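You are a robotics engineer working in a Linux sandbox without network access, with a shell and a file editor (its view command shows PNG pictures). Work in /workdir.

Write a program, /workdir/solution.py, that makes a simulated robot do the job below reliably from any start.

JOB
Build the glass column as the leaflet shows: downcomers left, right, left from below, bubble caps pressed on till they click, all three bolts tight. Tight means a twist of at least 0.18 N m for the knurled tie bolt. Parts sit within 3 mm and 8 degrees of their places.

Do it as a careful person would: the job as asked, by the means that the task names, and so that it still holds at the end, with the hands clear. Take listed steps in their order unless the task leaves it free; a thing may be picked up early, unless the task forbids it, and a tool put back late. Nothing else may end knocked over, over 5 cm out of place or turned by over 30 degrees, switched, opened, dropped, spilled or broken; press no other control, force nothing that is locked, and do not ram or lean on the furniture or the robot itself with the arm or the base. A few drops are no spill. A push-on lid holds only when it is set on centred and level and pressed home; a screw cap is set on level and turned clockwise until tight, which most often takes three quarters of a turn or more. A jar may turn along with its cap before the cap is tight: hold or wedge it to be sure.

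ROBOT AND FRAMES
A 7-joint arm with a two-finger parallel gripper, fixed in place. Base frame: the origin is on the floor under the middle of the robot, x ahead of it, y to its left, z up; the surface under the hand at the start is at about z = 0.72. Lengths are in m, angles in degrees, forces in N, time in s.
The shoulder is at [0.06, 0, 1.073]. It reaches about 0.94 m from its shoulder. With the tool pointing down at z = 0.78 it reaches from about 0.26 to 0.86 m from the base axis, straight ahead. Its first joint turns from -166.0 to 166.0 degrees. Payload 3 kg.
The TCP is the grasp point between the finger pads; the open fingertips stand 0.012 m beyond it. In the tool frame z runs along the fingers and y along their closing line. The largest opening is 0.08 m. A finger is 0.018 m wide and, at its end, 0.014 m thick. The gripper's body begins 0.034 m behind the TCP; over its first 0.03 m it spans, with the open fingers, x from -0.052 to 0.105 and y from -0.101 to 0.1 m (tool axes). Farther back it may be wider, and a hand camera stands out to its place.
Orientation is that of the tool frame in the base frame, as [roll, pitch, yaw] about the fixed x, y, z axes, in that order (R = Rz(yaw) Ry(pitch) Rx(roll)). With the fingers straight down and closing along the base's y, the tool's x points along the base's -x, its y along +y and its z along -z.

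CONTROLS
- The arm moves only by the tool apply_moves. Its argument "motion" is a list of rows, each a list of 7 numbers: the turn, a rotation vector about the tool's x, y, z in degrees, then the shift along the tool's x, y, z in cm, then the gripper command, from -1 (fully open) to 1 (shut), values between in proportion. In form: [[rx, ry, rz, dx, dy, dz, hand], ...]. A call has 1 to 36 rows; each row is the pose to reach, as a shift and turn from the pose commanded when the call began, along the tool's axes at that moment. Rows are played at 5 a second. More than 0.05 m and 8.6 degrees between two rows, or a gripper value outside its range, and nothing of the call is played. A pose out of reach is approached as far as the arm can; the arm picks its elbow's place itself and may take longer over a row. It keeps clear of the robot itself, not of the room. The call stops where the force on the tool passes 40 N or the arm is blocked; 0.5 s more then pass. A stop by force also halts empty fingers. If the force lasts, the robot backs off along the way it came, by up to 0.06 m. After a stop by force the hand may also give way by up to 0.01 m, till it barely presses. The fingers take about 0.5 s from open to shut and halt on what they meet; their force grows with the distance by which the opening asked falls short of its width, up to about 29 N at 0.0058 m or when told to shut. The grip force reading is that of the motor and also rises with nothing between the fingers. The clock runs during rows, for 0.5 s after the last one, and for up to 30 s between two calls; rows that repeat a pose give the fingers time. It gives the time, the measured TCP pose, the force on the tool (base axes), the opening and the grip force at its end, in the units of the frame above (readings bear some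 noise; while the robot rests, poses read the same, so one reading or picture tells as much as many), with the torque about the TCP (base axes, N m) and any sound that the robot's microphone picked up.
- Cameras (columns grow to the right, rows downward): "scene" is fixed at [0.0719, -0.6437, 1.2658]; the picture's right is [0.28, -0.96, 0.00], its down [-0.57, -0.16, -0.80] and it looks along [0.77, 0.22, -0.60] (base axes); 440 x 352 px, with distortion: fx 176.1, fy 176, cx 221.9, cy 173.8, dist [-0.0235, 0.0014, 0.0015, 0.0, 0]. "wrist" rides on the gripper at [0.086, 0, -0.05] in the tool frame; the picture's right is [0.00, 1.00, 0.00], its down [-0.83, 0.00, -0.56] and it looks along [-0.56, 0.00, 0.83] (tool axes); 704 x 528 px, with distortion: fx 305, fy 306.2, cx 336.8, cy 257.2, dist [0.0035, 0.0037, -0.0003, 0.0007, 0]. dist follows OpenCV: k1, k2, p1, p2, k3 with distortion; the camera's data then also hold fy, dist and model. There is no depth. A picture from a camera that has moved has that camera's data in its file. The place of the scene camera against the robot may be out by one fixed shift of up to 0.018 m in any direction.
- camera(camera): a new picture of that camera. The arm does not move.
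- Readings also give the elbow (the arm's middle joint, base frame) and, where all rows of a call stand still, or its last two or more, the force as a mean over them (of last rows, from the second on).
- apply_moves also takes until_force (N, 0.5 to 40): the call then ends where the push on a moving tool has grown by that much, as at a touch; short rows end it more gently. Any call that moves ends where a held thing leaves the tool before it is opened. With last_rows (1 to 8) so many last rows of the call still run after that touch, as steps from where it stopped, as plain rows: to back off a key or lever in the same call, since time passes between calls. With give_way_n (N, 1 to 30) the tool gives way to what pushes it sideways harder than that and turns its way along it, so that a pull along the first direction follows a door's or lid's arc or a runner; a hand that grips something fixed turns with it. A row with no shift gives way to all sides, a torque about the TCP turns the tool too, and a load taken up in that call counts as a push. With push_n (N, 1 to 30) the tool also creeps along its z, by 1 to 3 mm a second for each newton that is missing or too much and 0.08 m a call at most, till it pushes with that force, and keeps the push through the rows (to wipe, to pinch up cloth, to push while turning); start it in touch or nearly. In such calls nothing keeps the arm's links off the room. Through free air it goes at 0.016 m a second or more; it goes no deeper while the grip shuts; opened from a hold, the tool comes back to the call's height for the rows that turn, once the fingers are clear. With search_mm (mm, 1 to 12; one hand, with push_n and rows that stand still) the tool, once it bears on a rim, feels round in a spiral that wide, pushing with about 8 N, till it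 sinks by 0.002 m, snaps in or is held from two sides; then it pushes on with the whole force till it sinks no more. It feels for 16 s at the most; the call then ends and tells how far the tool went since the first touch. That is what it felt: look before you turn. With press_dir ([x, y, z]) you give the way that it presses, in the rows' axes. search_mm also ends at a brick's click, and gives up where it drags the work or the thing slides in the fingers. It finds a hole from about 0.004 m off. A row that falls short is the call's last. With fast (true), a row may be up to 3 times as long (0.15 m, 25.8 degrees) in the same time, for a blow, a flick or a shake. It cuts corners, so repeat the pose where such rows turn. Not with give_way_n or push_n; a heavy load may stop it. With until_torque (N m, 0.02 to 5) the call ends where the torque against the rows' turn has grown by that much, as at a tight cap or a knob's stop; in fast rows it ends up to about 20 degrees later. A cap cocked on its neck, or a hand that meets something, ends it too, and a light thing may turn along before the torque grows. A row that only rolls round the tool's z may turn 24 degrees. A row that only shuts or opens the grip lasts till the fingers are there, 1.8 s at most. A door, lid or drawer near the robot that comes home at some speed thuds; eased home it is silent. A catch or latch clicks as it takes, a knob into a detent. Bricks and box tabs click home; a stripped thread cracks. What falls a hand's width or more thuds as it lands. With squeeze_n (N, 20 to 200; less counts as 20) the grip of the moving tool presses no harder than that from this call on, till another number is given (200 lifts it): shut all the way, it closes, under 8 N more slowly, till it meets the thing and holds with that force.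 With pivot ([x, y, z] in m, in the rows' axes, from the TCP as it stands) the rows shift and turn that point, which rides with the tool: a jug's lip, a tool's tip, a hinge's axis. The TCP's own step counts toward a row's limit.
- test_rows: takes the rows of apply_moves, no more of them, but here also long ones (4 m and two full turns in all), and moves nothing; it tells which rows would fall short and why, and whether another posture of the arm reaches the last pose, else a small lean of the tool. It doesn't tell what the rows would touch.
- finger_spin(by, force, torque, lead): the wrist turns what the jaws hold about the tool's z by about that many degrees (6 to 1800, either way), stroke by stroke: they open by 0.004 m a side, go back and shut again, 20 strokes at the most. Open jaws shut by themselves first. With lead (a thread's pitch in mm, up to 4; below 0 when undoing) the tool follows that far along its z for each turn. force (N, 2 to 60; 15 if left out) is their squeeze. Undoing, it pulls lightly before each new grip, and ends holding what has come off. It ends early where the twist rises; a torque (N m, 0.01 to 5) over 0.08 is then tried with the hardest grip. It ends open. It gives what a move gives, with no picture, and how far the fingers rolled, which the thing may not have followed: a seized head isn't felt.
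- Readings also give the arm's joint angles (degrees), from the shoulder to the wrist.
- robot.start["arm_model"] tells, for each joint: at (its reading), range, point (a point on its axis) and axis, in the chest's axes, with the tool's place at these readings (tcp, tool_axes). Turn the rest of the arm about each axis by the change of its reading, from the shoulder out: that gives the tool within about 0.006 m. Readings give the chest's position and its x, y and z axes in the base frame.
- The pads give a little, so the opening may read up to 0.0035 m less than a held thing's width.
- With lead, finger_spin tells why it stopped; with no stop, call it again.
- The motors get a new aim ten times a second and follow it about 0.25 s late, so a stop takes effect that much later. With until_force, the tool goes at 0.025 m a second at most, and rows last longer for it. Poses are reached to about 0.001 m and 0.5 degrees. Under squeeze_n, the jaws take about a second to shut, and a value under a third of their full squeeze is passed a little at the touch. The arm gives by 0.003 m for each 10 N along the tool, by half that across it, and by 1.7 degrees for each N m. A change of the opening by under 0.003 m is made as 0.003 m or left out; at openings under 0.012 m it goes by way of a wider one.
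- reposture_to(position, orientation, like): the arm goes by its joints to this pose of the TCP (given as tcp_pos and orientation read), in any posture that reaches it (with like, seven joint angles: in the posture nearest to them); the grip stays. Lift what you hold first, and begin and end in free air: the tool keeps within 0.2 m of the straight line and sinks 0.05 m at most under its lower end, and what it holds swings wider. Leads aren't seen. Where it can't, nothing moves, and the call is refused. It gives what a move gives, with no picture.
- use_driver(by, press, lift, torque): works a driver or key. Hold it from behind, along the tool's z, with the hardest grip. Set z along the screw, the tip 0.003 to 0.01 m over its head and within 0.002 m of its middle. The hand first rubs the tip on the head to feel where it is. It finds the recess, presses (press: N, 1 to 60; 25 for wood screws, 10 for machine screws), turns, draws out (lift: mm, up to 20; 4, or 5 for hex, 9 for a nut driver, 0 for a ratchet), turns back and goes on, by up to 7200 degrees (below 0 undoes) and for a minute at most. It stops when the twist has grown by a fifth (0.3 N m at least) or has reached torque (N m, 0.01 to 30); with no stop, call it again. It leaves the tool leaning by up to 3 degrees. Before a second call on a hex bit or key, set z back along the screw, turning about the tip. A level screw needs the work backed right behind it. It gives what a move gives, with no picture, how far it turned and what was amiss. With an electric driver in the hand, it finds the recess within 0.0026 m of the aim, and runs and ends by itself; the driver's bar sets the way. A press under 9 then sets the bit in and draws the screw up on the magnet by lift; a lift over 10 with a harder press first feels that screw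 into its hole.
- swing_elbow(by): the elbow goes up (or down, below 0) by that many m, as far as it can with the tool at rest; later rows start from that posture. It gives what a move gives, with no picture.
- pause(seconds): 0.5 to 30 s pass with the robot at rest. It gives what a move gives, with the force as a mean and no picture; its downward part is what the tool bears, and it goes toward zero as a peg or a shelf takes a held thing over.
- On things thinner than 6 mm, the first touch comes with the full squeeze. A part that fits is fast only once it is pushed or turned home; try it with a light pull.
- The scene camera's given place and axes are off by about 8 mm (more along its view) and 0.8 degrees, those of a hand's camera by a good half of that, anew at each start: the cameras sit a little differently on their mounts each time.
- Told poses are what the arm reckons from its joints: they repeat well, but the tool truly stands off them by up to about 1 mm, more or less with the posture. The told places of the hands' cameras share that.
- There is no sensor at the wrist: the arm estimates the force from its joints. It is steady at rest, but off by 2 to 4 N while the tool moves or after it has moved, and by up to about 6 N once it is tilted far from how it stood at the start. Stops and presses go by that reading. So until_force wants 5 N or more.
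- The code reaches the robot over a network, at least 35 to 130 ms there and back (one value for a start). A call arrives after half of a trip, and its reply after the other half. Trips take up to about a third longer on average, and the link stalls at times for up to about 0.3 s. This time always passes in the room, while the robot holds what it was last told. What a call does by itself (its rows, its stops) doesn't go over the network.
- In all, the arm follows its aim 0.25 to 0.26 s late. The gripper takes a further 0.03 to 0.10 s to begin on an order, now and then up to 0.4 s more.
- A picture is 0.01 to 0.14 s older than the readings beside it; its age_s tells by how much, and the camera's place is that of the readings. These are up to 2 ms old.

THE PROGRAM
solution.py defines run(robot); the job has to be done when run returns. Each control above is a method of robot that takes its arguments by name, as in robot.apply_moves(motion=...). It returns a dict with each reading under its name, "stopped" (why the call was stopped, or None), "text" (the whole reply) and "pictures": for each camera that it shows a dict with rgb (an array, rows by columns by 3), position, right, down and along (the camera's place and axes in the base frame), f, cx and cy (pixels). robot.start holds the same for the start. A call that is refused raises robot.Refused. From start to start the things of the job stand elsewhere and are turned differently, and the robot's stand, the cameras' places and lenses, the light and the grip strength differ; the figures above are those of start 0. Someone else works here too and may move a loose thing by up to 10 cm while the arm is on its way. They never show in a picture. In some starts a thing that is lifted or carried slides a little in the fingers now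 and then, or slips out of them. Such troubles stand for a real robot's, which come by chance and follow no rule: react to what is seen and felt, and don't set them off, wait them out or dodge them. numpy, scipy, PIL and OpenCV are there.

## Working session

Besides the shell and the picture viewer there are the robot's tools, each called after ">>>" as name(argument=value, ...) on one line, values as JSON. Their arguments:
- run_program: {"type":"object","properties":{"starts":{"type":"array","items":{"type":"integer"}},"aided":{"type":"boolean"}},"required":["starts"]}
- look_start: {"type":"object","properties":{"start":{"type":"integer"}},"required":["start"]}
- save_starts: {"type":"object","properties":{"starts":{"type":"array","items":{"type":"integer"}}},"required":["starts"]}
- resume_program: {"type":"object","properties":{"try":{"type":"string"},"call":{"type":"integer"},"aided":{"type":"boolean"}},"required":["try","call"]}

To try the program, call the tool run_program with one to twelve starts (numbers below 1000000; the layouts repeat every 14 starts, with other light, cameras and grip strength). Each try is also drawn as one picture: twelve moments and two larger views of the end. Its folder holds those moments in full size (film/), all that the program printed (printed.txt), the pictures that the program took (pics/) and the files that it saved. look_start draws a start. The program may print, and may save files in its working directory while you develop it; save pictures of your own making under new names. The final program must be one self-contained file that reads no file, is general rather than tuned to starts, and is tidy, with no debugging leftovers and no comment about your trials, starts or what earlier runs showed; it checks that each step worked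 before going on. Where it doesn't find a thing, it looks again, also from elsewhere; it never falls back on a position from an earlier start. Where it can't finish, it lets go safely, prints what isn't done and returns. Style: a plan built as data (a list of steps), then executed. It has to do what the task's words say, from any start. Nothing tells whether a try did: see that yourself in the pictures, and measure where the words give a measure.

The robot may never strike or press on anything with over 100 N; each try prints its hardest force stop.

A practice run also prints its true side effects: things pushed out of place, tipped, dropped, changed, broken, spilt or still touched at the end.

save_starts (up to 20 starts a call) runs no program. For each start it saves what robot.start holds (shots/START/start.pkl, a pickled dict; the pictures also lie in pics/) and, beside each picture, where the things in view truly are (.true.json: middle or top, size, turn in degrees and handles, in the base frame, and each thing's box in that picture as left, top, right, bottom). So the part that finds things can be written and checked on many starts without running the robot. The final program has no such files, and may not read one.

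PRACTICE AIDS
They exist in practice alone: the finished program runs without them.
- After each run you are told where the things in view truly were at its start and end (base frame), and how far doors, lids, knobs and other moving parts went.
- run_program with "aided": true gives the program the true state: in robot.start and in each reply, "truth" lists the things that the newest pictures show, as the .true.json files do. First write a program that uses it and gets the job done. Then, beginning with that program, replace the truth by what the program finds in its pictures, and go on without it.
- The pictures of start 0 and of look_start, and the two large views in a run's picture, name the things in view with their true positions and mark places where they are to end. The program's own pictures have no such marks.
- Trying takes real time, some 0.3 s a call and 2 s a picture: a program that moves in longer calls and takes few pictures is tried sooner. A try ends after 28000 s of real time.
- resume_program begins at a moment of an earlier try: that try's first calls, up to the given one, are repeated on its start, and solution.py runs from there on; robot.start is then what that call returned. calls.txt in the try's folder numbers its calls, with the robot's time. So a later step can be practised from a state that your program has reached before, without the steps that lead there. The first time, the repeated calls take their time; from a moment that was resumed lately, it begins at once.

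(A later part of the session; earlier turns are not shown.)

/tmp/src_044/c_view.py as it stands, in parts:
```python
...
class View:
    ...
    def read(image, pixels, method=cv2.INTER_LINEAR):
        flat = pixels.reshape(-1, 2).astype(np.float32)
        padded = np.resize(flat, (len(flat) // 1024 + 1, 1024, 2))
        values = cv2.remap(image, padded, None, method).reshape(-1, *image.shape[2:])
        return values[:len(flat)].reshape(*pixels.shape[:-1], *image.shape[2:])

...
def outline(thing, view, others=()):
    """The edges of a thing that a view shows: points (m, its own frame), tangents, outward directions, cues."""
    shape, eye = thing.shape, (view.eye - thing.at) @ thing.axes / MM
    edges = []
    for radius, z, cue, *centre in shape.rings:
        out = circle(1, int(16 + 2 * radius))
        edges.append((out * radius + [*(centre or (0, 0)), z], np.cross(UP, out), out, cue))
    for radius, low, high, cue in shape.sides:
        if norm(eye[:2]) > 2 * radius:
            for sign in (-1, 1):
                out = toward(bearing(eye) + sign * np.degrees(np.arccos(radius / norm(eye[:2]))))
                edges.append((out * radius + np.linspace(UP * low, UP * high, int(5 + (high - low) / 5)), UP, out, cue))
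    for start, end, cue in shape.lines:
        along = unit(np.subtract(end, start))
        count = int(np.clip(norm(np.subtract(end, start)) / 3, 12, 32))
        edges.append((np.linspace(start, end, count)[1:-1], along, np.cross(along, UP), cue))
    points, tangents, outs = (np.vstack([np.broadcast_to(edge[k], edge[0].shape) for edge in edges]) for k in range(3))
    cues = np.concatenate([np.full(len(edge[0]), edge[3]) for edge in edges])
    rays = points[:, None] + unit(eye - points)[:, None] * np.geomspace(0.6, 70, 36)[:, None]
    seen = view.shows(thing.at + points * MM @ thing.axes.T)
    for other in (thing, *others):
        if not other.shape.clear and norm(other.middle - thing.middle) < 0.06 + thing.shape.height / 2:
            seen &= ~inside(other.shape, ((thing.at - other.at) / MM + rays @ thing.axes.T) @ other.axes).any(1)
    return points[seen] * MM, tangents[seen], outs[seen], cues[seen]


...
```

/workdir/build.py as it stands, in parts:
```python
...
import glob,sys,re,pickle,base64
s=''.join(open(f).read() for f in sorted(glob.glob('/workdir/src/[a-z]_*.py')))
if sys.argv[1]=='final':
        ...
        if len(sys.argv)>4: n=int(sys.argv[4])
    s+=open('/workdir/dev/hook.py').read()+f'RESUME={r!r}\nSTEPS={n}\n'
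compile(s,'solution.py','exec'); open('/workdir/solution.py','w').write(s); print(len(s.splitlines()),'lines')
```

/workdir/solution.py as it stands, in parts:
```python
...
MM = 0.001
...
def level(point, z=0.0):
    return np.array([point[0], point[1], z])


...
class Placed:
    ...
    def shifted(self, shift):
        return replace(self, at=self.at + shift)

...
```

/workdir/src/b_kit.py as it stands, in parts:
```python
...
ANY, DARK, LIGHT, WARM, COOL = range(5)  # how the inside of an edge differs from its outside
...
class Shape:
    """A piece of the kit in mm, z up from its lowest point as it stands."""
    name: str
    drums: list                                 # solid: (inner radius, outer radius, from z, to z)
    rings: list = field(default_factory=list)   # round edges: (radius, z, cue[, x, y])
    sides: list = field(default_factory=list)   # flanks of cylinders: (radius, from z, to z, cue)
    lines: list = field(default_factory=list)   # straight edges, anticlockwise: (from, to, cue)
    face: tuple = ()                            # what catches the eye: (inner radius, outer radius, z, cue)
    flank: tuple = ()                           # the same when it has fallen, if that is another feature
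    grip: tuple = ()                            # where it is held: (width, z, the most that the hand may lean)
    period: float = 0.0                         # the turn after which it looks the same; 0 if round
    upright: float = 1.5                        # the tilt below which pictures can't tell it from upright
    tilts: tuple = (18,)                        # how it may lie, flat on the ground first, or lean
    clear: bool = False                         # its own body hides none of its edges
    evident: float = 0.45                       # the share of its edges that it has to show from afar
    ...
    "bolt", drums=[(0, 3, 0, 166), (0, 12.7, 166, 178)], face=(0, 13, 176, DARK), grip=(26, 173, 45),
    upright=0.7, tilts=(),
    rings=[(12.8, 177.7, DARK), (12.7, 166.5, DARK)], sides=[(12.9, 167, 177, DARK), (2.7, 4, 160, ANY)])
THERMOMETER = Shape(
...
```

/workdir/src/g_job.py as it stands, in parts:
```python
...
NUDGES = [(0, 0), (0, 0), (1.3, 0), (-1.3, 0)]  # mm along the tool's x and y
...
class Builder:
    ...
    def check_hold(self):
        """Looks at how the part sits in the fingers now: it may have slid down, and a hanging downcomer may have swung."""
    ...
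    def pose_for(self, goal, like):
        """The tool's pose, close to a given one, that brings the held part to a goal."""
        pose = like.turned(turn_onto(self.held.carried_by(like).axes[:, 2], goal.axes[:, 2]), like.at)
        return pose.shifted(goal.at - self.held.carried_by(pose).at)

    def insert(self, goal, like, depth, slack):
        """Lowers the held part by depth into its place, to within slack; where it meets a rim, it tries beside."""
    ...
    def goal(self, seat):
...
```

```bash
cd /workdir; sed -n 1,300p src/g_job.py
```

```text
# ---------------------------------------------------------------- the job

STOCK = {FLANGE: 1, PLATE: 3, BOLT: 3, GLASS: 4, THERMOMETER: 1, DOWNCOMER: 3, CAP: 3}
STACKED = (GLASS, PLATE, FLANGE)
CALIBRATION_VIEWS = [  # (x, y, z) from the foot, heading, lean
    ((0.02, 0, 0.1), 0, 0), ((0, -0.02, 0.1), -80, 0), ((0, 0.02, 0.1), 90, 0), ((0, 0.02, 0.1), 90, -25)]
SURVEY_VIEWS = ([((0.04, y, 0.25), 160, -15) for y in (0.0, -0.28, 0.3)]
                + [((-0.04, y, 0.24), 0, -15) for y in (0.36, 0.18, 0.0, -0.16, -0.32)]
                + [((0.07, y, 0.28), 0, 0) for y in (-0.33, -0.2)])
PITCH = 0.001
FREE_TURN, FULL_TURN = 2080, 2180  # degrees that a bolt turns with its knob clear of the flange, and in all
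TWIST = 0.26  # N m
EARLY = 0.007  # a part that was picked up lying is let go this far above its seat
IN_GRIP = [0.1, 0.1, 0.3, 0, 0, 0]  # how far a held part may be off a guess (mm, degrees)
NUDGES = [(0, 0), (0, 0), (1.3, 0), (-1.3, 0)]  # mm along the tool's x and y


@dataclass(frozen=True)
class Seat:
    """Where a part belongs: on which other, where on that (mm), how far it goes in (mm), how it is turned."""
    name: str
    shape: Shape
    on: str
    offset: tuple
    depth: float
    yaw: float = 0.0


class Builder:
    def __init__(self, robot):
        self.arm, self.board = Arm(robot), None
        self.built, self.loose = {}, []
        self.turned, self.unscrewed = Counter(), {}  # for each bolt: how far it has been turned; how high it stood before
        self.held, self.taken_from = None, None  # the part in the tool's frame; where it was, and the tool's pose there
        self.surveys, self.in_doubt = 0, False

    # ---- looking

    def things(self, but=None):
        return [thing for thing in [*self.built.values(), *self.loose] if thing is not but]

    def missing(self, shape):
        return max(STOCK[shape] - sum(thing.shape is shape for thing in self.things()), 0)

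    def room(self, but=None):
        return Room(self.arm, self.board, self.things(but))

    def viewpoint(self, frame, place, heading, lean):
        pose = Pose(np.array(place), attitude(heading, lean)).carried_by(frame)
        while self.arm.stretch(pose) > 0.97:
            pose = pose.shifted(0.01 * unit(level(self.arm.shoulder - pose.at)))
        return pose

    def look_from(self, *viewpoint):
        self.arm.raise_elbow()
        self.arm.go(self.viewpoint(*viewpoint))
        return self.arm.look()

    def find_board(self):
        arm = self.arm
        foot, height = find_foot(arm.look()), max(arm.aim.at[2], TABLE + 0.33)
        for heading in (0, -40, 40, -75, 75):
            if not foot:
                arm.go(Pose(level(arm.shoulder + 0.45 * toward(heading), height), attitude(heading)))
                foot = find_foot(arm.look())
        if foot:
            arm.go(Pose(level(foot.point(x=-0.05), height), attitude(foot.yaw)))
            arm.square_up()
            overview = self.look_from(foot, (-0.02, 0, 0.2), 0, 0)
            foot = find_foot(overview)
        if not foot:
            raise Trouble("the foot is nowhere to be seen")
        arm.mount, foot = calibrate([overview] + [self.look_from(foot, *view) for view in CALIBRATION_VIEWS], foot)
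        trace("mount", arm.mount, foot)  # dev
        if foot.score < 0.6:
            raise Trouble("the views of the foot don't agree")
        self.board, self.built = Board(foot), {"foot": foot}

    def follow_foot(self, views):
        """If the kit has been pushed, moves what is known of it along."""
        foot = self.built["foot"]
        seen = locate(views_of(views, foot.top, 5), foot, [5, 5, 0, 0, 0, 2], 25, others=self.things(foot))
        trace("foot", seen, (seen.at - foot.at) * 1000, seen.yaw - foot.yaw)  # dev
        if seen.score > FOOT.evident and norm(seen.at - foot.at) > 0.002:
            self.board = Board(self.board.frame.seen_from(foot).carried_by(seen))
            self.built = {name: thing.seen_from(foot).carried_by(seen) for name, thing in self.built.items()}

    def take_stock(self, views):
        """Lists the loose parts. Tells whether all are there."""
        built = [replace(thing, shape=plain(FOOT)) if thing.shape is FOOT else thing for thing in self.built.values()]
        self.loose = [thing for thing in self.loose if self.board.lift(thing) > LOW]
        for shape in filter(self.missing, STOCK):
            self.loose += find(views, self.board, shape, self.missing(shape), built + self.loose)
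        trace("survey", len(self.loose), *self.loose)  # dev
        return not any(map(self.missing, STOCK))

    def survey(self):
        """Looks the whole board over, and again from elsewhere if a part is missing."""
        views = []
        self.travel(self.viewpoint(self.board.frame, *SURVEY_VIEWS[0]))
        self.arm.opening = WIDE
        for _ in range(2):
            frame = self.board.frame.shifted(0.04 * min(self.surveys, 1) * toward(137 * self.surveys))
            self.surveys += 1
            views += [self.look_from(frame, *view) for view in SURVEY_VIEWS]
            self.follow_foot(views)
            if self.take_stock(views):
                break
        self.in_doubt = False

    def at_rest(self, thing):
        """A thing with the tilt that follows from what it stands on; None if only the pictures can tell."""
        if thing.shape is BOLT and not thing.fallen:
            holes = [holder.at for holder in self.board.holders_of[BOLT]] + [self.thread(lobe) for lobe in LOBES]
            for hole in holes:
                if norm(level(hole - thing.top)) < 0.008:
                    thing = thing.pointed(thing.top - hole)
                    return thing.settled(BOLT.upright) or thing
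        if thing.shape is CAP and not thing.fallen:
            for peg in self.board.holders_of[CAP]:
                if 0.004 < norm(level(thing.middle - peg.at)) < 0.0125:
                    return thing.pointed(3 * UP + unit(level(thing.middle - peg.at)))
        return thing.settled(thing.shape.upright)

    def thread(self, lobe):
        """Where a bolt meets its thread in the foot."""
        return self.built["foot"].point(lobe[0] * MM, lobe[1] * MM, 0.0133)

    def measure(self, views, thing):
        """A thing's pose from close views."""
        others, shape = self.board.holders + self.things(thing), thing.shape
        guess = replace(thing, shape=plain(shape)) if shape.period == 360 else thing
        fits = [locate(views, guess, [2, 2, 2, 2, 2, 2], pivot=guess.handle, others=others), recognise(views, guess, others)]
        if shape is FLANGE:
            fits.append(recognise(views, best_turn(views, fits[-1], 3), others))
        fitted = max(fits, key=lambda fitted: fitted.score)
        if shape is CAP:
            fitted = right_way_round(views, fitted, others)
        if shape.period == 360:
            fitted = best_turn(views, replace(fitted, shape=shape), 1, others)
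        settled = self.at_rest(fitted)
        lean = 0 if settled else 3
        return locate(views, settled or fitted, [2, 2, 2, lean, lean, 3], pivot=fitted.handle, others=others)

    def make_out(self, views, thing):
        """A loose thing's pose from close views; if they bear it out poorly, it may lie in another way than it seemed to."""
        seen = self.measure(views, thing)
        if seen.score < 0.6 and thing.shape.tilts and self.board.lift(thing) < LOW:
            others = self.board.holders + self.things()
            fits = [tilted_at(views[::-1], self.board, thing.shape, thing.middle, tilt, others) for tilt in thing.shape.tilts]
            other = self.measure(views, max(fits, key=lambda fit: fit.score))
            if other.score > max(seen.score + 0.15, 0.55):
                return other
        return seen

    def examine(self, thing, grasp):
        """Looks closely at a loose thing, ending above the pose to grasp it; returns it as it is now."""
        self.arm.opening = max(open_for(thing, grasp), 0.04)
        near = grasp.raised(0.035)
        self.travel(self.room(thing).second_view(near, self.arm.opening, sideways=thing.shape is BOLT and thing.fallen))
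        views = [self.arm.look()]
        self.arm.go(near)
        views.append(self.arm.look())
        self.loose.remove(thing)
        seen = self.make_out(views, thing)
        trace("examined", seen)  # dev
        if seen.score < 0.4 or self.board.lift(seen) < -0.006:
            raise Trouble(f"the {thing.shape.name} is no longer where it was")
        self.loose.append(seen)
        return seen

    def hover_over(self, thing):
        self.travel(Pose(thing.top + 0.04 * UP, attitude(self.built["foot"].yaw)))

    def look_twice(self):
        """Two views, from different sides, of what is under the hand."""
        self.arm.opening = max(self.arm.opening, 0.04)
        view = self.arm.look()
        self.arm.go(self.room().second_view(self.arm.aim, self.arm.opening))
        return [self.arm.look(), view]

    def search_on(self, top, shape):
        """If a part of a shape is missing, looks for it on the top of the column."""
        if self.missing(shape):
            ledge = Board(replace(self.built["foot"], at=top.point(z=(top.shape.face[2] - 2) * MM)))
            self.hover_over(top.raised(0.03))
            found = find(self.look_twice(), ledge, shape, 1, [])
            trace("on top", *found)  # dev
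            self.loose += [thing for thing in found if norm(level(thing.middle - top.at)) < top.shape.radius + 0.005]

    def review(self, name):
        """Looks again at a part of the column that may have shifted."""
        thing = self.built[name]
        self.hover_over(thing)
        seen = self.measure(self.look_twice(), thing)
        trace("review", seen, (seen.at - thing.at) * 1000)  # dev
        if seen.score > 0.5 and 0.001 < norm(seen.at - thing.at) < 0.005:
            self.built[name] = thing.shifted(level(seen.at - thing.at))

    # ---- handling

    def travel(self, pose):
        self.arm.raise_elbow()
        self.arm.go(*self.room().route(self.arm.aim, pose, max(self.arm.opening, self.arm.width), self.held))

    def in_hand(self):
        return self.held.carried_by(self.arm.pose)

    def holds(self):
        return self.held is not None and abs(self.arm.width + 0.001 - grip_width(self.in_hand(), self.arm.pose)) < 0.003

    def take(self, thing, grasp):
        arm = self.arm
        arm.opening = open_for(thing, grasp)
        arm.go(*self.room(thing).route(arm.aim, grasp.raised(0.03), arm.width))
        if not arm.feel(grasp, 0.005):
            raise Trouble(f"the fingers met something above the {thing.shape.name}")
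        self.loose.remove(thing)
        held = thing.seen_from(Pose(arm.pose.at, grasp.axes))
        self.held, self.taken_from = held.shifted(held.middle * [0, -1, 0]), (thing, grasp)
        arm.grip(SHUT)
        if not self.holds():
            raise Trouble(f"the fingers did not close on the {thing.shape.name}")
        arm.go(arm.aim.raised(0.05 if thing.shape is BOLT else 0.025), step=0.012)
        if thing.shape is BOLT and thing.fallen:  # out from under the flange
            out = min((level(point - self.built["foot"].at) for point in np.linspace(thing.at, thing.top)), key=norm)
            arm.go(arm.aim.shifted(unit(out) * max(0.095 - norm(out), 0)), step=0.012)
        self.check_hold()

    def check_hold(self):
        """Looks at how the part sits in the fingers now: it may have slid down, and a hanging downcomer may have swung."""
        if not self.holds():
            raise Trouble(f"the {self.held.shape.name} has left the fingers")
        view, thing = self.arm.look(), self.in_hand()
        changes = [(thing.raised(-drop * MM), 0.1) for drop in np.arange(1.2, 10, 1.2)]
        if thing.shape is DOWNCOMER and self.held.tilt > 150:
            changes += [(thing.turned(rot(sign * angle * view.pose.axes[:, 1]), view.pose.point(z=PAD)), 0.02 * angle)
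                        for sign, angle in product((-1, 1), range(4, 21))]
        most = locate([view], thing, IN_GRIP).score
        for guess, doubt in changes:
            seen = locate([view], guess, IN_GRIP)
            if seen.score > max(most + doubt, 0.45):
                most, self.held = seen.score - doubt, guess.raised(seen.at[2] - guess.at[2]).seen_from(view.pose)
        trace("in hand", locate([view], thing, IN_GRIP), replace(self.in_hand(), score=most))  # dev

    def pose_for(self, goal, like):
        """The tool's pose, close to a given one, that brings the held part to a goal."""
        pose = like.turned(turn_onto(self.held.carried_by(like).axes[:, 2], goal.axes[:, 2]), like.at)
        return pose.shifted(goal.at - self.held.carried_by(pose).at)

    def insert(self, goal, like, depth, slack):
        """Lowers the held part by depth into its place, to within slack; where it meets a rim, it tries beside."""
        arm, out = self.arm, UP if goal.tilt > 10 else goal.axes[:, 2]
        self.travel(self.pose_for(goal, like).shifted(out * (depth + 0.015)))
        for nudge in NUDGES:
            self.check_hold()
            home = self.pose_for(goal.shifted(like.axes @ [*nudge, 0] * MM), like)
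            arm.come_down(home.shifted(out * (depth + 0.005)), self.held.at)
            unloaded = arm.force
            trace("lined up", (self.held.carried_by(arm.pose).at - goal.point(z=depth)) * 1000)  # dev
            if depth < 0.03 or (arm.feel(home.shifted(out * (depth - 0.008))) and arm.feel(home.shifted(out * 0.006), 0.02)):
                arm.feel(home.raised(-0.001))
            short = arm.pose.at[2] - home.at[2]
            trace("lowered", (arm.pose.at - home.at) * 1000, arm.force - unloaded)  # dev
            arm.relax(unloaded)
            if short < slack and self.holds():
                return
            arm.go(home.shifted(out * (depth + 0.015)), step=0.015)
        raise Trouble(f"the {goal.shape.name} does not go into its place")

    def true_up(self, goal):
        """Takes up the play of a part that is seated and still held: a bolt goes upright, the column over the foot."""
        arm, axis = self.arm, goal.at if goal.shape is BOLT else self.built["foot"].at
        pose = arm.aim.turned(turn_onto(goal.axes[:, 2], UP), goal.at).shifted(level(axis - goal.at))
        if norm(pose.at - arm.aim.at) > 0.0002:
            before = arm.pose, arm.force  # dev
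            arm.feel(pose, 0.001)
            trace("trued", (pose.at - before[0].at) * 1000, (arm.pose.at - before[0].at) * 1000, arm.force - before[1])  # dev

    def press(self, cap):
        """Pushes on top of a cap with the fingertips, harder and harder until it has clicked."""
        arm = self.arm
        room, poses = self.room(), [Pose(cap.top + 0.012 * UP, attitude(angle)) for angle in range(0, 360, 15)]
        start = min(poses, key=lambda pose: room.cost(pose, SHUT) + abs(arm.roll(pose) - arm.roll(arm.aim)) / 500)
        arm.opening = SHUT
        self.travel(start.raised(0.018))
        arm.feel(start.raised(-0.001))
        trace("touched", (arm.pose.at - start.at) * 1000, arm.force, arm.heard)  # dev
        way = -UP - 0.2 * unit(level(start.at - arm.shoulder))  # the arm yields outward as it pushes
        for depth in np.arange(0.003, 0.011, 0.0015):
            if -0.002 < arm.pose.at[2] - start.at[2] < 0.005 and (depth < 0.007 or not arm.heard_click()):
                arm.play(arm.between(arm.aim, start.shifted(way * depth), 0.0015))
                trace("pressed", (arm.pose.at - start.at) * 1000, arm.force, arm.heard)  # dev
        there = arm.pose.at[2] - start.at[2] > -0.002
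        arm.go(start.raised(0.002), step=0.004)
        arm.go(start.raised(0.03))
        if not arm.heard_click():
            self.loose += [cap] * bool(there)
            raise Trouble("the cap has not clicked" if there else "the cap is not on its riser")
```

```bash
cd /workdir; sed -n 300,522p src/g_job.py; cat dev/boltq.py dev/bt.sh
```

```text
    def release(self):
        thing, self.held = self.in_hand(), None
        self.arm.grip(open_for(thing, self.arm.pose))
        self.arm.go(self.arm.aim.raised(0.035), step=0.015)

    def set_down(self, place, like):
        depth, drop = (0.045, self.board.lift(place)) if place.shape is BOLT and not place.fallen else (0.016, 0)
        self.insert(place, like, depth - drop, 0.004)
        self.loose.append(self.in_hand().raised(-drop))
        self.release()

    def in_free_holder(self, bolt):
        """A bolt as it would be half way down the holder that has the most room around it."""
        places = [Thing(BOLT, holder.middle) for holder in self.board.holders_of[BOLT]]
        return max(places, key=lambda place: min(norm(level(place.at - other.at)) for other in self.things(bolt)))

    def way(self, thing, goal):
        """Where a thing goes next, and the tool's poses to take it and put it there; None if the hand can't get at it.

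        A thing that lies awkwardly is first laid down in the open, and a lying bolt is stood in a holder.
        """
        room, places = self.room(thing), [goal]
        if thing.fallen:
            goal = self.in_free_holder(thing) if thing.shape is BOLT else goal.raised(EARLY)
            places = chain([goal], (place for place in room.free_places(thing) if place.tilt > 100 or room.transfer(place, goal)))
        for place in places:
            if poses := room.transfer(thing, place):
                trace("way", room.least, *poses)  # dev
                return place, *poses
        return None

    def fetch(self, goal):
        """Takes the handiest part for a goal. Returns where to let go of it, and the tool's pose there."""
        for _ in range(4):
            things = [thing for thing in self.loose if thing.shape is goal.shape]
            things.sort(key=lambda thing: norm(level(thing.at - goal.at)))
            if not things:
                raise Trouble(f"no {goal.shape.name} is to be seen")
            thing, way = next(((thing, way) for thing in things if (way := self.way(thing, goal))), (None, None))
            if not way:
                break
            thing = self.examine(thing, way[1])
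            if way := self.way(thing, goal):
                place, grasp, like = way
                self.take(thing, grasp)
                if norm(level(place.at - goal.at)) < MM:
                    return place, like
                self.set_down(place, like)
        raise Trouble(f"the hand can't get at the {goal.shape.name}")

    def recover(self):
        """Frees the hand after a trouble: a part that it still holds goes back where it was."""
        self.in_doubt = True
        for action in (lambda: self.holds() and self.set_down(*self.taken_from), lambda: self.held and self.release()):
            try:
                action()
            except (Trouble, self.arm.robot.Refused) as trouble:
                print(f"  {trouble}")

    # ---- the steps

    def goal(self, seat):
        foot, under = self.built["foot"], self.built[seat.on]
        at = under.at + yawed(under.yaw) @ seat.offset * MM
        if seat.shape in STACKED:
            astray = level(at - foot.at)
            at = at - unit(astray) * min(norm(astray), 0.0005)
        if seat.shape is BOLT:
            tip = self.thread(seat.offset)
            return Thing(BOLT, tip, turn_onto(UP, at - tip))
        return Thing(seat.shape, at, yawed(foot.yaw + seat.yaw if seat.shape.period else under.yaw))

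    def fit(self, seat):
        """Puts a part in its place and checks that it sits there."""
        if self.in_doubt:
            self.survey()
            if seat.on != "foot":
                self.search_on(self.built[seat.on], seat.shape)
                self.review(seat.on)
        arm, goal = self.arm, self.goal(seat)
        place, like = self.fetch(goal)
        arm.heard, slack = "", 0.005 if seat.shape in (CAP, DOWNCOMER, THERMOMETER) else 0.0018
        try:
            self.insert(place, like, seat.depth * MM - norm(place.at - goal.at), slack)
            if seat.shape in (*STACKED, BOLT):
                self.true_up(goal)
        except Trouble as trouble:
            if self.holds() or norm(level(arm.pose.at - goal.at)) > 0.06:
                raise
            print(f"  {trouble}")
        let_go = self.in_hand()
        self.release()
        if seat.shape is CAP:
            self.press(goal)
            self.built[seat.name] = goal
            return
        astray = norm(let_go.at - goal.at) > 0.003
        if astray:
            self.hover_over(goal)
        seen = self.measure(self.look_twice(), goal)
        trace("placed", seen, (seen.at - goal.at) * 1000, wrap(seen.yaw - goal.yaw))  # dev
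        if seen.score < 0.4 or seen.middle[2] < goal.middle[2] - 0.008:
            raise Trouble(f"the {seat.shape.name} is not to be seen in its place")
        if norm(seen.middle - goal.middle) > 0.003 or seen.tilt > 5 or abs(wrap(seen.yaw - goal.yaw, seat.shape.period or 1)) > 3.5:
            self.loose.append(seen)
            raise Trouble(f"the {seat.shape.name} does not sit as it should")
        if seat.shape is GLASS and not astray:
            seen = replace(goal, at=(let_go.at + seen.at) / 2)
        if seat.shape is BOLT and seen.tilt > 0.5:  # the fingers will stand it upright as they turn it
            seen = Thing(BOLT, goal.at)
        self.built[seat.name] = seen.raised(goal.at[2] - seen.at[2])

    def stroke(self, name, angle, pace):
        """Turns the fingers clockwise on a bolt's knob, by pace degrees a row. Tells whether they met the twist of a tight bolt."""
        arm, bolt = self.arm, self.built[name]
        knob = bolt.top - UP * PITCH * min(self.turned[name], FULL_TURN) / 360
        start = Pose(knob + 0.002 * UP, attitude(bearing(bolt.at - arm.shoulder) + 45 + angle / 2))
        arm.opening = opening = open_for(bolt, start)
        if norm(arm.aim.at - start.at) > 0.005:
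            self.travel(start.raised(0.025))
            if not arm.feel(start, 0.005):
                raise Trouble(f"the fingers met something above {name}")
        else:
            arm.play(arm.between(arm.aim, start, turn=23) + [start], fast=True)
        arm.grip(SHUT, squeeze_n=35)
        if abs(arm.width - 0.025) > 0.003:
            arm.grip(opening)
            raise Trouble(f"the fingers did not close on {name}")
        end = start.spun(angle).raised(-PITCH * angle / 360)
        tight = not arm.play(arm.between(arm.aim, end, turn=pace) + [end], fast=pace > 8, until_torque=TWIST)
        self.turned[name] += arm.roll(start) - arm.roll(arm.pose)
        trace("stroke", name, self.turned[name], tight, arm.force, arm.heard)  # dev
        if tight and self.turned[name] > FREE_TURN:  # on, until the fingers slip
            arm.play(arm.between(arm.aim, arm.aim.spun(20), turn=7))
        arm.grip(opening)
        return tight

    def knob_height(self, name):
        """Touches the top of a bolt's knob with the fingertips and returns the height of the tool there."""
        arm, bolt = self.arm, self.built[name]
        above = Pose(bolt.top + 0.024 * UP, attitude(bearing(bolt.at - arm.shoulder) + 135))
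        self.travel(above)
        arm.grip(SHUT)
        missed = arm.feel(above.raised(-0.026), 0.0015)
        height = arm.pose.at[2]
        trace("knob", name, (height - 0.012 - bolt.top[2]) * 1000, arm.force)  # dev
        arm.go(above, step=0.01)
        if missed:
            raise Trouble(f"the fingers did not meet {name}")
        return height

    def run_down(self, name):
        """Screws a bolt in until its knob is just clear of the flange, and feels whether it has sunk that far."""
        if name not in self.unscrewed:
            self.unscrewed[name] = self.knob_height(name)
        for _ in range(16):
            if self.turned[name] < FREE_TURN - 20:
                angle = min(FREE_TURN - self.turned[name], 262)
                self.stroke(name, angle, max(float(angle) / 11.5, 8))
        gained = (self.unscrewed[name] - self.knob_height(name)) / PITCH * 360
        trace("run down", gained, self.turned[name])  # dev
        if gained < FREE_TURN - 300:
            self.turned[name] = max(gained, 0)
            raise Trouble(f"{name} has not gone down as far as it was turned")

    def tighten(self, names):
        """Tightens the bolts in turn, a little at a time so that the flange stays level, until each has stayed tight."""
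        stops = Counter()
        for _ in range(24):
            stops.update(name for name in names if self.stroke(name, 45, 6))
            self.arm.look()  # dev
            trace("round", *[self.built[name] for name in names], self.built["flange"])  # dev
            if all(stops[name] >= 6 for name in names):
                break
        else:
            raise Trouble("the bolts do not get tight")
        self.review("flange")


def make_plan():
    """The leaflet's steps as (what it is, the builder's method, its arguments)."""
    seats, under, offset = [], "foot", (0, 0, 20)
    for tier, side in enumerate((90, -90, 90), 1):
        seats += [Seat(f"glass {tier}", GLASS, under, offset, 5),
                  Seat(f"plate {tier}", PLATE, f"glass {tier}", (0, 0, 29), 5, side),
                  Seat(f"downcomer {tier}", DOWNCOMER, f"plate {tier}", (DOWNCOMER_OFFSET, 0, -8), 16),
                  Seat(f"cap {tier}", CAP, f"plate {tier}", (0, 0, 8), 14)]
        under, offset = f"plate {tier}", (0, 0, 8)
    bolts = [Seat(f"bolt {k}", BOLT, "flange", (x, y, 10), 156) for k, (x, y, _) in enumerate(LOBES, 1)]
    seats += [Seat("glass 4", GLASS, under, offset, 5), Seat("flange", FLANGE, "glass 4", (0, 0, 29), 5), *bolts]
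    thermometer = Seat("thermometer", THERMOMETER, "flange", (0, 0, 17), 19, 123)
    return [("find the foot", Builder.find_board, ()),
            ("find the parts", Builder.survey, ()),
            *[(f"fit {seat.name}", Builder.fit, (seat,)) for seat in seats],
            *[(f"screw {bolt.name} in", Builder.run_down, (bolt.name,)) for bolt in bolts],
            ("tighten the bolts", Builder.tighten, ([bolt.name for bolt in bolts],)),
            ("fit the thermometer", Builder.fit, (thermometer,))]


def attempt(builder, step, tries=6):
    """Does a step, afresh after each trouble. Tells whether it worked."""
    title, method, arguments = step
    for _ in range(tries):
        print(title)
        try:
            method(builder, *arguments)
            return True
        except (Trouble, builder.arm.robot.Refused) as trouble:
            print(f"  {trouble}")
            builder.recover()
    return False


def run(robot):
    robot = Spy(robot)  # dev
    builder, plan = Builder(robot), make_plan()
    plan = resumed(builder, plan)  # dev
    while plan and attempt(builder, plan[0]):
        plan.pop(0)
        checkpoint(builder, plan)  # dev
    builder.arm.play(builder.arm.between(builder.arm.aim, builder.arm.aim.raised(0.08)))
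    print("not done: " + ", ".join(title for title, _, _ in plan) if plan else "the column is built")

# ---- lying bolt practice
def _lay(self):
    arm,f=self.arm,self.built['foot']; rng=np.random.default_rng(int(abs(arm.mount[0])*1e4)+SPY.n)
    p=Pose(f.point(-0.18,rng.uniform(-.3,-.1),.185),attitude(f.yaw)); self.travel(p)
    arm.go(p.turned(rot(toward(f.yaw+rng.choice([0,180])+rng.uniform(-15,15))*20),p.at)); arm.grip(.05); arm.play([arm.aim]*8); self.held=None; self.in_doubt=True
def _get(self):
    if self.in_doubt: self.survey()
    w=self.way
    if self.surveys>1 and any(t.shape is BOLT and t.fallen for t in self.loose):
        keep=[t for t in self.loose if t.shape is BOLT and not t.fallen]; self.way=lambda t,g:None if t in keep else w(t,g)
    try: self.fetch(Thing(BOLT,self.built['foot'].point(.13,-.4))); print('  GOT')
    finally: vars(self).pop('way',0)
_mp=make_plan
def make_plan(): return _mp()[:2]+[('get',_get,())]+[('lay',_lay,()),('get',_get,())]*2
_att=attempt
def attempt(b,s): return _att(b,s,2)
for d in /workdir/runs/$1_start*; do echo == ${d##*start}; sed -n "/^${2:-lay}/,\$p" $d/trace.txt | grep -v " foot \|survey\|swing_el\|lined up\|^lay\|^get\|thud\|review\|trued\|on top\|^fit" | grep -v "examined.* t0.0\|in hand.* T0 \|way [0-9]\.[0-9]* h[-0-9]* l-\?[01] h[-0-9]* l-\?[01]$" | sed 's/; bolt.*//; s/bolt\[[^]]*\]//; s/ y-\?[0-9]*\/.*//; s/^ *\. //' | cut -c1-110 | head -${3:-30} | tr '\n' '|'; echo; done
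```

```bash
cd /workdir/dev; cat ed.py; cat > /tmp/e1.py <<'EOF'
import sys; sys.path.insert(0,'/workdir/dev')
def sub(f,a,b):
    p='/workdir/src/'+f; s=open(p).read(); assert s.count(a)==1,(f,a,s.count(a)); open(p,'w').write(s.replace(a,b))
sub('b_kit.py','''    lines: list = field(default_factory=list) ''','''    shank: list = field(default_factory=list)   # more flanks, which count only when it has fallen
    lines: list = field(default_factory=list) ''')
sub('b_kit.py','''    upright=0.7, tilts=(),
    rings=[(12.8, 177.7, DARK), (12.7, 166.5, DARK)], sides=[(12.9, 167, 177, DARK), (2.7, 4, 160, ANY)])''','''    upright=0.7, tilts=(), shank=[(2.9, 4, 160, ANY)],
    rings=[(12.8, 177.7, DARK), (12.7, 166.5, DARK)], sides=[(12.9, 167, 177, DARK)])''')
sub('c_view.py','in shape.sides:','in shape.sides + shape.shank * thing.fallen:')
sub('g_job.py','''NUDGES = [(0, 0), (0, 0), (1.3, 0), (-1.3, 0)]  # mm along the tool's x and y
''','''NUDGES = [(0, 0), (0, 0), (1.3, 0), (-1.3, 0)]  # mm along the tool's x and y
WIDE_NUDGES = sorted(product(range(-6, 7, 2), (0, 1.1, -1.1)), key=lambda nudge: np.hypot(nudge[0] / 3, nudge[1]))
''')
sub('g_job.py','def insert(self, goal, like, depth, slack):','def insert(self, goal, like, depth, slack, nudges=NUDGES):')
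sub('g_job.py','''        for nudge in NUDGES:
            self.check_hold()
            home = self.pose_for(goal.shifted(like.axes @ [*nudge, 0] * MM), like)''','''        for nudge in nudges:
            self.check_hold()
            home = self.pose_for(goal.shifted(level(like.axes @ [*nudge, 0]) * MM), like)''')
sub('g_job.py','''        self.insert(place, like, depth - drop, 0.004)''','''        self.insert(place, like, depth - drop, 0.004, WIDE_NUDGES if drop > 0.01 else NUDGES)''')
EOF
python /tmp/e1.py; cd /workdir; grep -n "def plain" -A8 src/*.py; cat dev/t_bolt.py | head -40; cat dev/drop.py; python build.py dev; cat dev/boltq.py >> solution.py
```

```text
import glob
def sub(f,a,b):
    f=glob.glob(f'/workdir/src/{f}_*.py')[0] if len(f)==1 else f
    s=open(f).read(); assert s.count(a)==1,(f,s.count(a),a[:60]); open(f,'w').write(s.replace(a,b))
def span(f,a,z,b):
    """replace from a up to (not including) z"""
    f=glob.glob(f'/workdir/src/{f}_*.py')[0] if len(f)==1 else f
    s=open(f).read(); assert s.count(a)==1,(f,s.count(a),a[:60]); i=s.index(a); j=s.index(z,i+1) if z else len(s); open(f,'w').write(s[:i]+b+s[j:])
src/d_find.py:88:def plain(shape):
src/d_find.py-89-    """A shape without the edges that depend on how it is turned."""
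src/d_find.py-90-    return replace(shape, rings=[ring for ring in shape.rings if not ring[3:]], lines=[])
src/d_find.py-91-
src/d_find.py-92-
src/d_find.py-93-def standing_at(views, shape, spot, others=()):
src/d_find.py-94-    guess = locate(views[:1], Thing(plain(shape), spot - UP * shape.face[2] * MM), [5, 5, 0, 0, 0, 0], 8, others=others)
src/d_find.py-95-    guess = replace(guess, shape=shape)
src/d_find.py-96-    return recognise(views, best_turn(views[:1], guess, 2), others) if guess.score > 0.2 else guess
from common import *
import common,time
run='049_start5308'
fs=sorted(glob.glob(f'/workdir/runs/{run}/pics/*_wrist.png'),key=lambda f:int(os.path.basename(f).split('_')[0]))[1:]
CAM=np.array([[0,1,0],[-.8274,0,-.5617],[-.5617,0,.8274]]).T
def V(i,m=np.zeros(6)):
    p=json.load(open(fs[i][:-3]+'json')); p['rgb']=np.ascontiguousarray(cv2.imread(fs[i])[...,::-1])
    A=np.array([p['right'],p['down'],p['along']]).T@CAM.T
    return View(p,LENS,m,Pose(np.array(p['position'])-A@LENS,A),.08)
zs=[json.load(open(f[:-3]+'json'))['position'][2] for f in fs[:14]]; print(zs)
k=[i for i,z in enumerate(zs) if z<.95][-1]
vs=[V(i) for i in range(k-4,k+1)]; m,foot=calibrate(vs,find_foot(vs[0])); print(m,foot.at,foot.score)
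B=Board(foot); known=[replace(foot,shape=plain(FOOT))]+[Thing(GLASS,foot.point(z=.02+.037*i)) for i in range(4)]+[Thing(PLATE,foot.point(z=.049+.037*i)) for i in range(3)]+[Thing(FLANGE,foot.point(z=.16),foot.axes)]+[Thing(BOLT,foot.point(*l[:2]*MM,.0133)) for l in LOBES[:2]]
ims=[]
for a in range(125,245,24):
  for b in (0,10):
    W=[V(i,m) for i in range(a+b,a+b+10)]; t=time.time(); D=[]; f0=common.bolt_along
    def f1(*a,**k): D.append(f0(*a,**k)); return D[-1]
    common.bolt_along=f1; F=find(W,B,BOLT,1,known); common.bolt_along=f0
    print(a+b,[((f.middle*1000).round(1),round(f.tilt,1),round(bearing(f.axes[:,2]),1),round(f.score,2)) for f in F],[round(d.score,2) for d in D],'%.1fs'%(time.time()-t),flush=True)
    if F: keep=F[0]
pickle.dump((foot.at,foot.axes,keep.at,keep.axes),open('/tmp/bolt5308.pkl','wb'))

# ---- drop test
_take=Builder.take; _done=set()
def _dropping(self,thing,grasp):
    _take(self,thing,grasp); arm=self.arm; k=len(self.built)
    rng=np.random.default_rng(int(abs(arm.mount[0])*1e4)+k)
    if k in _done or rng.uniform()>DROP.get(thing.shape.name,0): _done.add(k); return
    _done.add(k); h=rng.uniform(*HEIGHT); p=grasp.raised(h).shifted(toward(rng.uniform(0,360))*rng.uniform(*SIDE)*(thing.shape is not BOLT))
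    arm.go(p.turned(rot(toward(rng.uniform(0,360))*TILT),p.at),step=.015); arm.grip(arm.width+.008); arm.play([arm.aim]*4); arm.grip(SHUT); arm.look()
    T=sorted((q for q in SPY.truth if thing.shape.name in q['name']),key=lambda q:norm(thing.middle-q['centre']))
    print('  DROP %s h%.0f'%(thing.shape.name[:5],h*1000),T and '%.0fmm T%d'%(norm(thing.middle-T[0]['centre'])*1000,T[0]['tilt']))
    raise Trouble('')
Builder.take=_dropping
1611 lines
```

```bash
cd /workdir/dev; timeout 200 python t_bolt.py 2>&1 | tail -11
```

```text
[-2.01 -5.79 -7.69 -0.02 -0.    0.18] [ 0.53 -0.37  0.73] 0.8948717948717949
125 [(array([ 470.8, -408.9,  753.6]), 84.2, 75.0, 0.56)] [0.46, 0.56, 0.39, 0.33] 4.1s
135 [(array([ 470.3, -409. ,  753.2]), 84.9, 74.9, 0.51)] [0.51, 0.5, 0.43, 0.33] 4.0s
149 [(array([ 470.9, -409.9,  753. ]), 84.5, 74.3, 0.53)] [0.35, 0.51, 0.53, 0.52] 4.1s
159 [(array([ 469.2, -412.3,  756.1]), 83.7, 74.4, 0.51)] [0.29, 0.51, 0.31, 0.31] 3.9s
173 [(array([ 470.3, -410.7,  753.1]), 84.2, 74.0, 0.54)] [0.29, 0.54, 0.51, 0.41] 3.7s
183 [(array([ 469.7, -410.9,  754.2]), 85.4, 73.8, 0.55)] [0.35, 0.52, 0.54, 0.55] 4.3s
197 [] [0.23, 0.12, 0.8, 0.34] 3.2s
207 [(array([ 470.3, -411. ,  753.3]), 84.0, 74.2, 0.54)] [0.33, 0.54, 0.3, 0.36] 3.9s
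221 [(array([ 470. , -411.6,  754.2]), 84.2, 74.1, 0.54)] [0.54, 0.48, 0.37, 0.27] 3.1s
231 [(array([ 470.2, -410.4,  753.3]), 84.3, 74.1, 0.54)] [0.54, 0.33, 0.46, 0.51] 3.6s
```

>>> run_program(starts=[1,2,13,6], aided=true)

```text
start 1: the program ran to its end; ended at 551 s after 348 calls; force stops 0; side effects: flute bolt is still touched; picture: runs/052_start1/film.png
truly, at the start (base frame, m): sight glass middle [0.769, 0.495, 0.749], turned 77.0 degrees; bubble plate middle [0.77, 0.28, 0.75], turned 90.0 degrees; brass downcomer middle [0.595, -0.04, 0.75], turned -90.0 degrees; sight glass middle [0.765, 0.38, 0.749], turned -90.0 degrees; bubble plate middle [0.68, 0.28, 0.75], turned -90.0 degrees; brass downcomer middle [0.595, -0.095, 0.75], turned -90.0 degrees; sight glass middle [0.654, 0.527, 0.749], turned 134.0 degrees; bubble plate middle [0.59, 0.28, 0.75], turned 90.0 degrees; brass downcomer middle [0.595, -0.15, 0.75], turned -90.0 degrees; sight glass middle [0.64, 0.424, 0.749], turned -154.0 degrees; three-lobed head flange middle [0.648, -0.235, 0.757], turned -90.0 degrees; dial thermometer middle [0.812, 0.043, 0.751], turned -88.0 degrees; bubble cap middle [0.749, -0.011, 0.741], turned -17.0 degrees; bubble cap middle [0.64, -0.094, 0.741], turned -168.0 degrees; bubble cap middle [0.738, -0.177, 0.741], turned -37.0 degrees; knurled tie bolt middle [0.77, -0.05, 0.821], turned -90.0 degrees
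truly, at the end (base frame, m): sight glass middle [0.769, 0.495, 0.749], turned 77.0 degrees; bubble plate middle [0.77, 0.28, 0.75], turned 90.0 degrees; brass downcomer middle [0.595, -0.04, 0.75], turned -90.0 degrees; sight glass middle [0.765, 0.38, 0.749], turned -90.0 degrees; bubble plate middle [0.68, 0.28, 0.75], turned -90.0 degrees; brass downcomer middle [0.595, -0.095, 0.75], turned -90.0 degrees; sight glass middle [0.654, 0.527, 0.749], turned 134.0 degrees; bubble plate middle [0.59, 0.28, 0.75], turned 90.0 degrees; sight glass middle [0.64, 0.424, 0.749], turned -154.0 degrees; three-lobed head flange middle [0.648, -0.235, 0.757], turned -90.0 degrees; dial thermometer middle [0.812, 0.043, 0.751], turned -88.0 degrees; bubble cap middle [0.749, -0.011, 0.741], turned -17.0 degrees; bubble cap middle [0.64, -0.094, 0.741], turned -168.0 degrees; bubble cap middle [0.738, -0.177, 0.741], turned -37.0 degrees; knurled tie bolt middle [0.77, -0.05, 0.821], turned -90.0 degrees; knurled tie bolt middle [0.77, -0.136, 0.951], turned -90.0 degrees
 GOT | GOT | the bolt does not go into its place | the bolt does not go into its place | GOT |the column is built

start 2: the program ran to its end; ended at 184 s after 103 calls; force stops 0; side effects: none; picture: runs/052_start2/film.png
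truly, at the start (base frame, m): sight glass middle [0.904, -0.207, 0.749], turned -37.0 degrees; bubble plate middle [0.742, -0.346, 0.75], turned 45.0 degrees; brass downcomer middle [0.392, -0.449, 0.75], turned -135.0 degrees; sight glass middle [0.825, -0.284, 0.749], turned -114.0 degrees; bubble plate middle [0.679, -0.283, 0.75], turned -135.0 degrees; brass downcomer middle [0.354, -0.488, 0.75], turned -135.0 degrees; sight glass middle [0.785, -0.092, 0.749], turned -75.0 degrees; bubble plate middle [0.615, -0.219, 0.75], turned 45.0 degrees; brass downcomer middle [0.315, -0.527, 0.75], turned -135.0 degrees; sight glass middle [0.739, -0.202, 0.749], turned -135.0 degrees; three-lobed head flange middle [0.292, -0.624, 0.757], turned -135.0 degrees; dial thermometer middle [0.676, -0.158, 0.751], turned -51.0 degrees; bubble cap middle [0.435, -0.491, 0.741], turned -135.0 degrees; bubble cap middle [0.396, -0.53, 0.741], turned -135.0 degrees; bubble cap middle [0.357, -0.569, 0.741], turned -135.0 degrees; knurled tie bolt middle [0.509, -0.58, 0.821], turned -135.0 degrees
truly, at the end (base frame, m): sight glass middle [0.904, -0.207, 0.749], turned -37.0 degrees; bubble plate middle [0.742, -0.346, 0.75], turned 45.0 degrees; brass downcomer middle [0.392, -0.449, 0.75], turned -135.0 degrees; sight glass middle [0.825, -0.284, 0.749], turned -114.0 degrees; bubble plate middle [0.679, -0.283, 0.75], turned -135.0 degrees; brass downcomer middle [0.354, -0.488, 0.75], turned -135.0 degrees; sight glass middle [0.785, -0.092, 0.749], turned -75.0 degrees; bubble plate middle [0.615, -0.219, 0.75], turned 45.0 degrees; brass downcomer middle [0.315, -0.527, 0.75], turned -135.0 degrees; sight glass middle [0.739, -0.202, 0.749], turned -135.0 degrees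; three-lobed head flange middle [0.292, -0.624, 0.757], turned -135.0 degrees; dial thermometer middle [0.676, -0.158, 0.751], turned -51.0 degrees; bubble cap middle [0.435, -0.491, 0.741], turned -135.0 degrees; bubble cap middle [0.396, -0.53, 0.741], turned -135.0 degrees; bubble cap middle [0.357, -0.569, 0.741], turned -135.0 degrees; knurled tie bolt middle [0.509, -0.58, 0.821], turned -135.0 degrees
 GOT | the bolt is no longer where it was | the hand can't get at the bolt |not done: get, lay, get

start 13: the program ran to its end; ended at 294 s after 162 calls; force stops 0; side effects: none; picture: runs/052_start13/film.png
truly, at the start (base frame, m): sight glass middle [0.912, -0.17, 0.749], turned -135.0 degrees; bubble plate middle [0.778, -0.311, 0.75], turned 45.0 degrees; brass downcomer middle [0.428, -0.414, 0.75], turned -135.0 degrees; sight glass middle [0.845, -0.237, 0.749], turned -135.0 degrees; bubble plate middle [0.714, -0.247, 0.75], turned -135.0 degrees; brass downcomer middle [0.389, -0.453, 0.75], turned -135.0 degrees; sight glass middle [0.821, -0.052, 0.749], turned -100.0 degrees; bubble plate middle [0.651, -0.184, 0.75], turned 45.0 degrees; brass downcomer middle [0.35, -0.491, 0.75], turned -135.0 degrees; sight glass middle [0.758, -0.144, 0.749], turned 100.0 degrees; three-lobed head flange middle [0.327, -0.589, 0.757], turned -135.0 degrees; dial thermometer middle [0.6, -0.511, 0.751], turned 44.0 degrees; bubble cap middle [0.471, -0.44, 0.741], turned 33.0 degrees; bubble cap middle [0.431, -0.495, 0.741], turned -135.0 degrees; bubble cap middle [0.392, -0.534, 0.741], turned -135.0 degrees; knurled tie bolt middle [0.545, -0.544, 0.821], turned -135.0 degrees
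truly, at the end (base frame, m): sight glass middle [0.912, -0.17, 0.749], turned -135.0 degrees; bubble plate middle [0.778, -0.311, 0.75], turned 45.0 degrees; brass downcomer middle [0.428, -0.414, 0.75], turned -135.0 degrees; sight glass middle [0.845, -0.237, 0.749], turned -135.0 degrees; bubble plate middle [0.714, -0.247, 0.75], turned -135.0 degrees; brass downcomer middle [0.389, -0.453, 0.75], turned -135.0 degrees; sight glass middle [0.821, -0.052, 0.749], turned -100.0 degrees; bubble plate middle [0.651, -0.184, 0.75], turned 45.0 degrees; brass downcomer middle [0.35, -0.491, 0.75], turned -135.0 degrees; sight glass middle [0.758, -0.144, 0.749], turned 100.0 degrees; three-lobed head flange middle [0.327, -0.589, 0.757], turned -135.0 degrees; dial thermometer middle [0.6, -0.511, 0.751], turned 44.0 degrees; bubble cap middle [0.471, -0.44, 0.741], turned 33.0 degrees; bubble cap middle [0.431, -0.495, 0.741], turned -135.0 degrees; bubble cap middle [0.392, -0.534, 0.741], turned -135.0 degrees; knurled tie bolt middle [0.545, -0.544, 0.821], turned -135.0 degrees
 GOT | GOT | the bolt is no longer where it was | the bolt is no longer where it was |not done: get

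start 6: the program ran to its end; ended at 283 s after 160 calls; force stops 0; side effects: flute bolt on the floor; picture: runs/052_start6/film.png
truly, at the start (base frame, m): sight glass middle [0.806, -0.276, 0.749], turned -135.0 degrees; bubble plate middle [0.672, -0.417, 0.75], turned 45.0 degrees; brass downcomer middle [0.322, -0.52, 0.75], turned -135.0 degrees; sight glass middle [0.748, -0.359, 0.749], turned -137.0 degrees; bubble plate middle [0.608, -0.354, 0.75], turned -135.0 degrees; brass downcomer middle [0.283, -0.559, 0.75], turned -135.0 degrees; sight glass middle [0.733, -0.172, 0.749], turned 176.0 degrees; bubble plate middle [0.544, -0.29, 0.75], turned 45.0 degrees; brass downcomer middle [0.244, -0.598, 0.75], turned -135.0 degrees; sight glass middle [0.642, -0.256, 0.749], turned 108.0 degrees; three-lobed head flange middle [0.221, -0.695, 0.757], turned -135.0 degrees; dial thermometer middle [0.504, -0.609, 0.751], turned 27.0 degrees; bubble cap middle [0.424, -0.585, 0.741], turned 85.0 degrees; bubble cap middle [0.325, -0.601, 0.741], turned -135.0 degrees; bubble cap middle [0.282, -0.622, 0.741], turned -78.0 degrees; knurled tie bolt middle [0.438, -0.651, 0.821], turned -135.0 degrees
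truly, at the end (base frame, m): sight glass middle [0.806, -0.276, 0.749], turned -135.0 degrees; bubble plate middle [0.672, -0.417, 0.75], turned 45.0 degrees; brass downcomer middle [0.322, -0.52, 0.75], turned -135.0 degrees; sight glass middle [0.748, -0.359, 0.749], turned -137.0 degrees; bubble plate middle [0.608, -0.354, 0.75], turned -135.0 degrees; brass downcomer middle [0.283, -0.559, 0.75], turned -135.0 degrees; sight glass middle [0.733, -0.172, 0.749], turned 176.0 degrees; bubble plate middle [0.544, -0.29, 0.75], turned 45.0 degrees; brass downcomer middle [0.244, -0.598, 0.75], turned -135.0 degrees; sight glass middle [0.642, -0.256, 0.749], turned 108.0 degrees; three-lobed head flange middle [0.221, -0.695, 0.757], turned -135.0 degrees; dial thermometer middle [0.504, -0.609, 0.751], turned 27.0 degrees; bubble cap middle [0.424, -0.585, 0.741], turned 85.0 degrees; bubble cap middle [0.325, -0.601, 0.741], turned -135.0 degrees; bubble cap middle [0.282, -0.622, 0.741], turned -78.0 degrees; knurled tie bolt middle [0.438, -0.651, 0.821], turned -135.0 degrees
 GOT | GOT | the hand can't get at the bolt | the hand can't get at the bolt |not done: get
```

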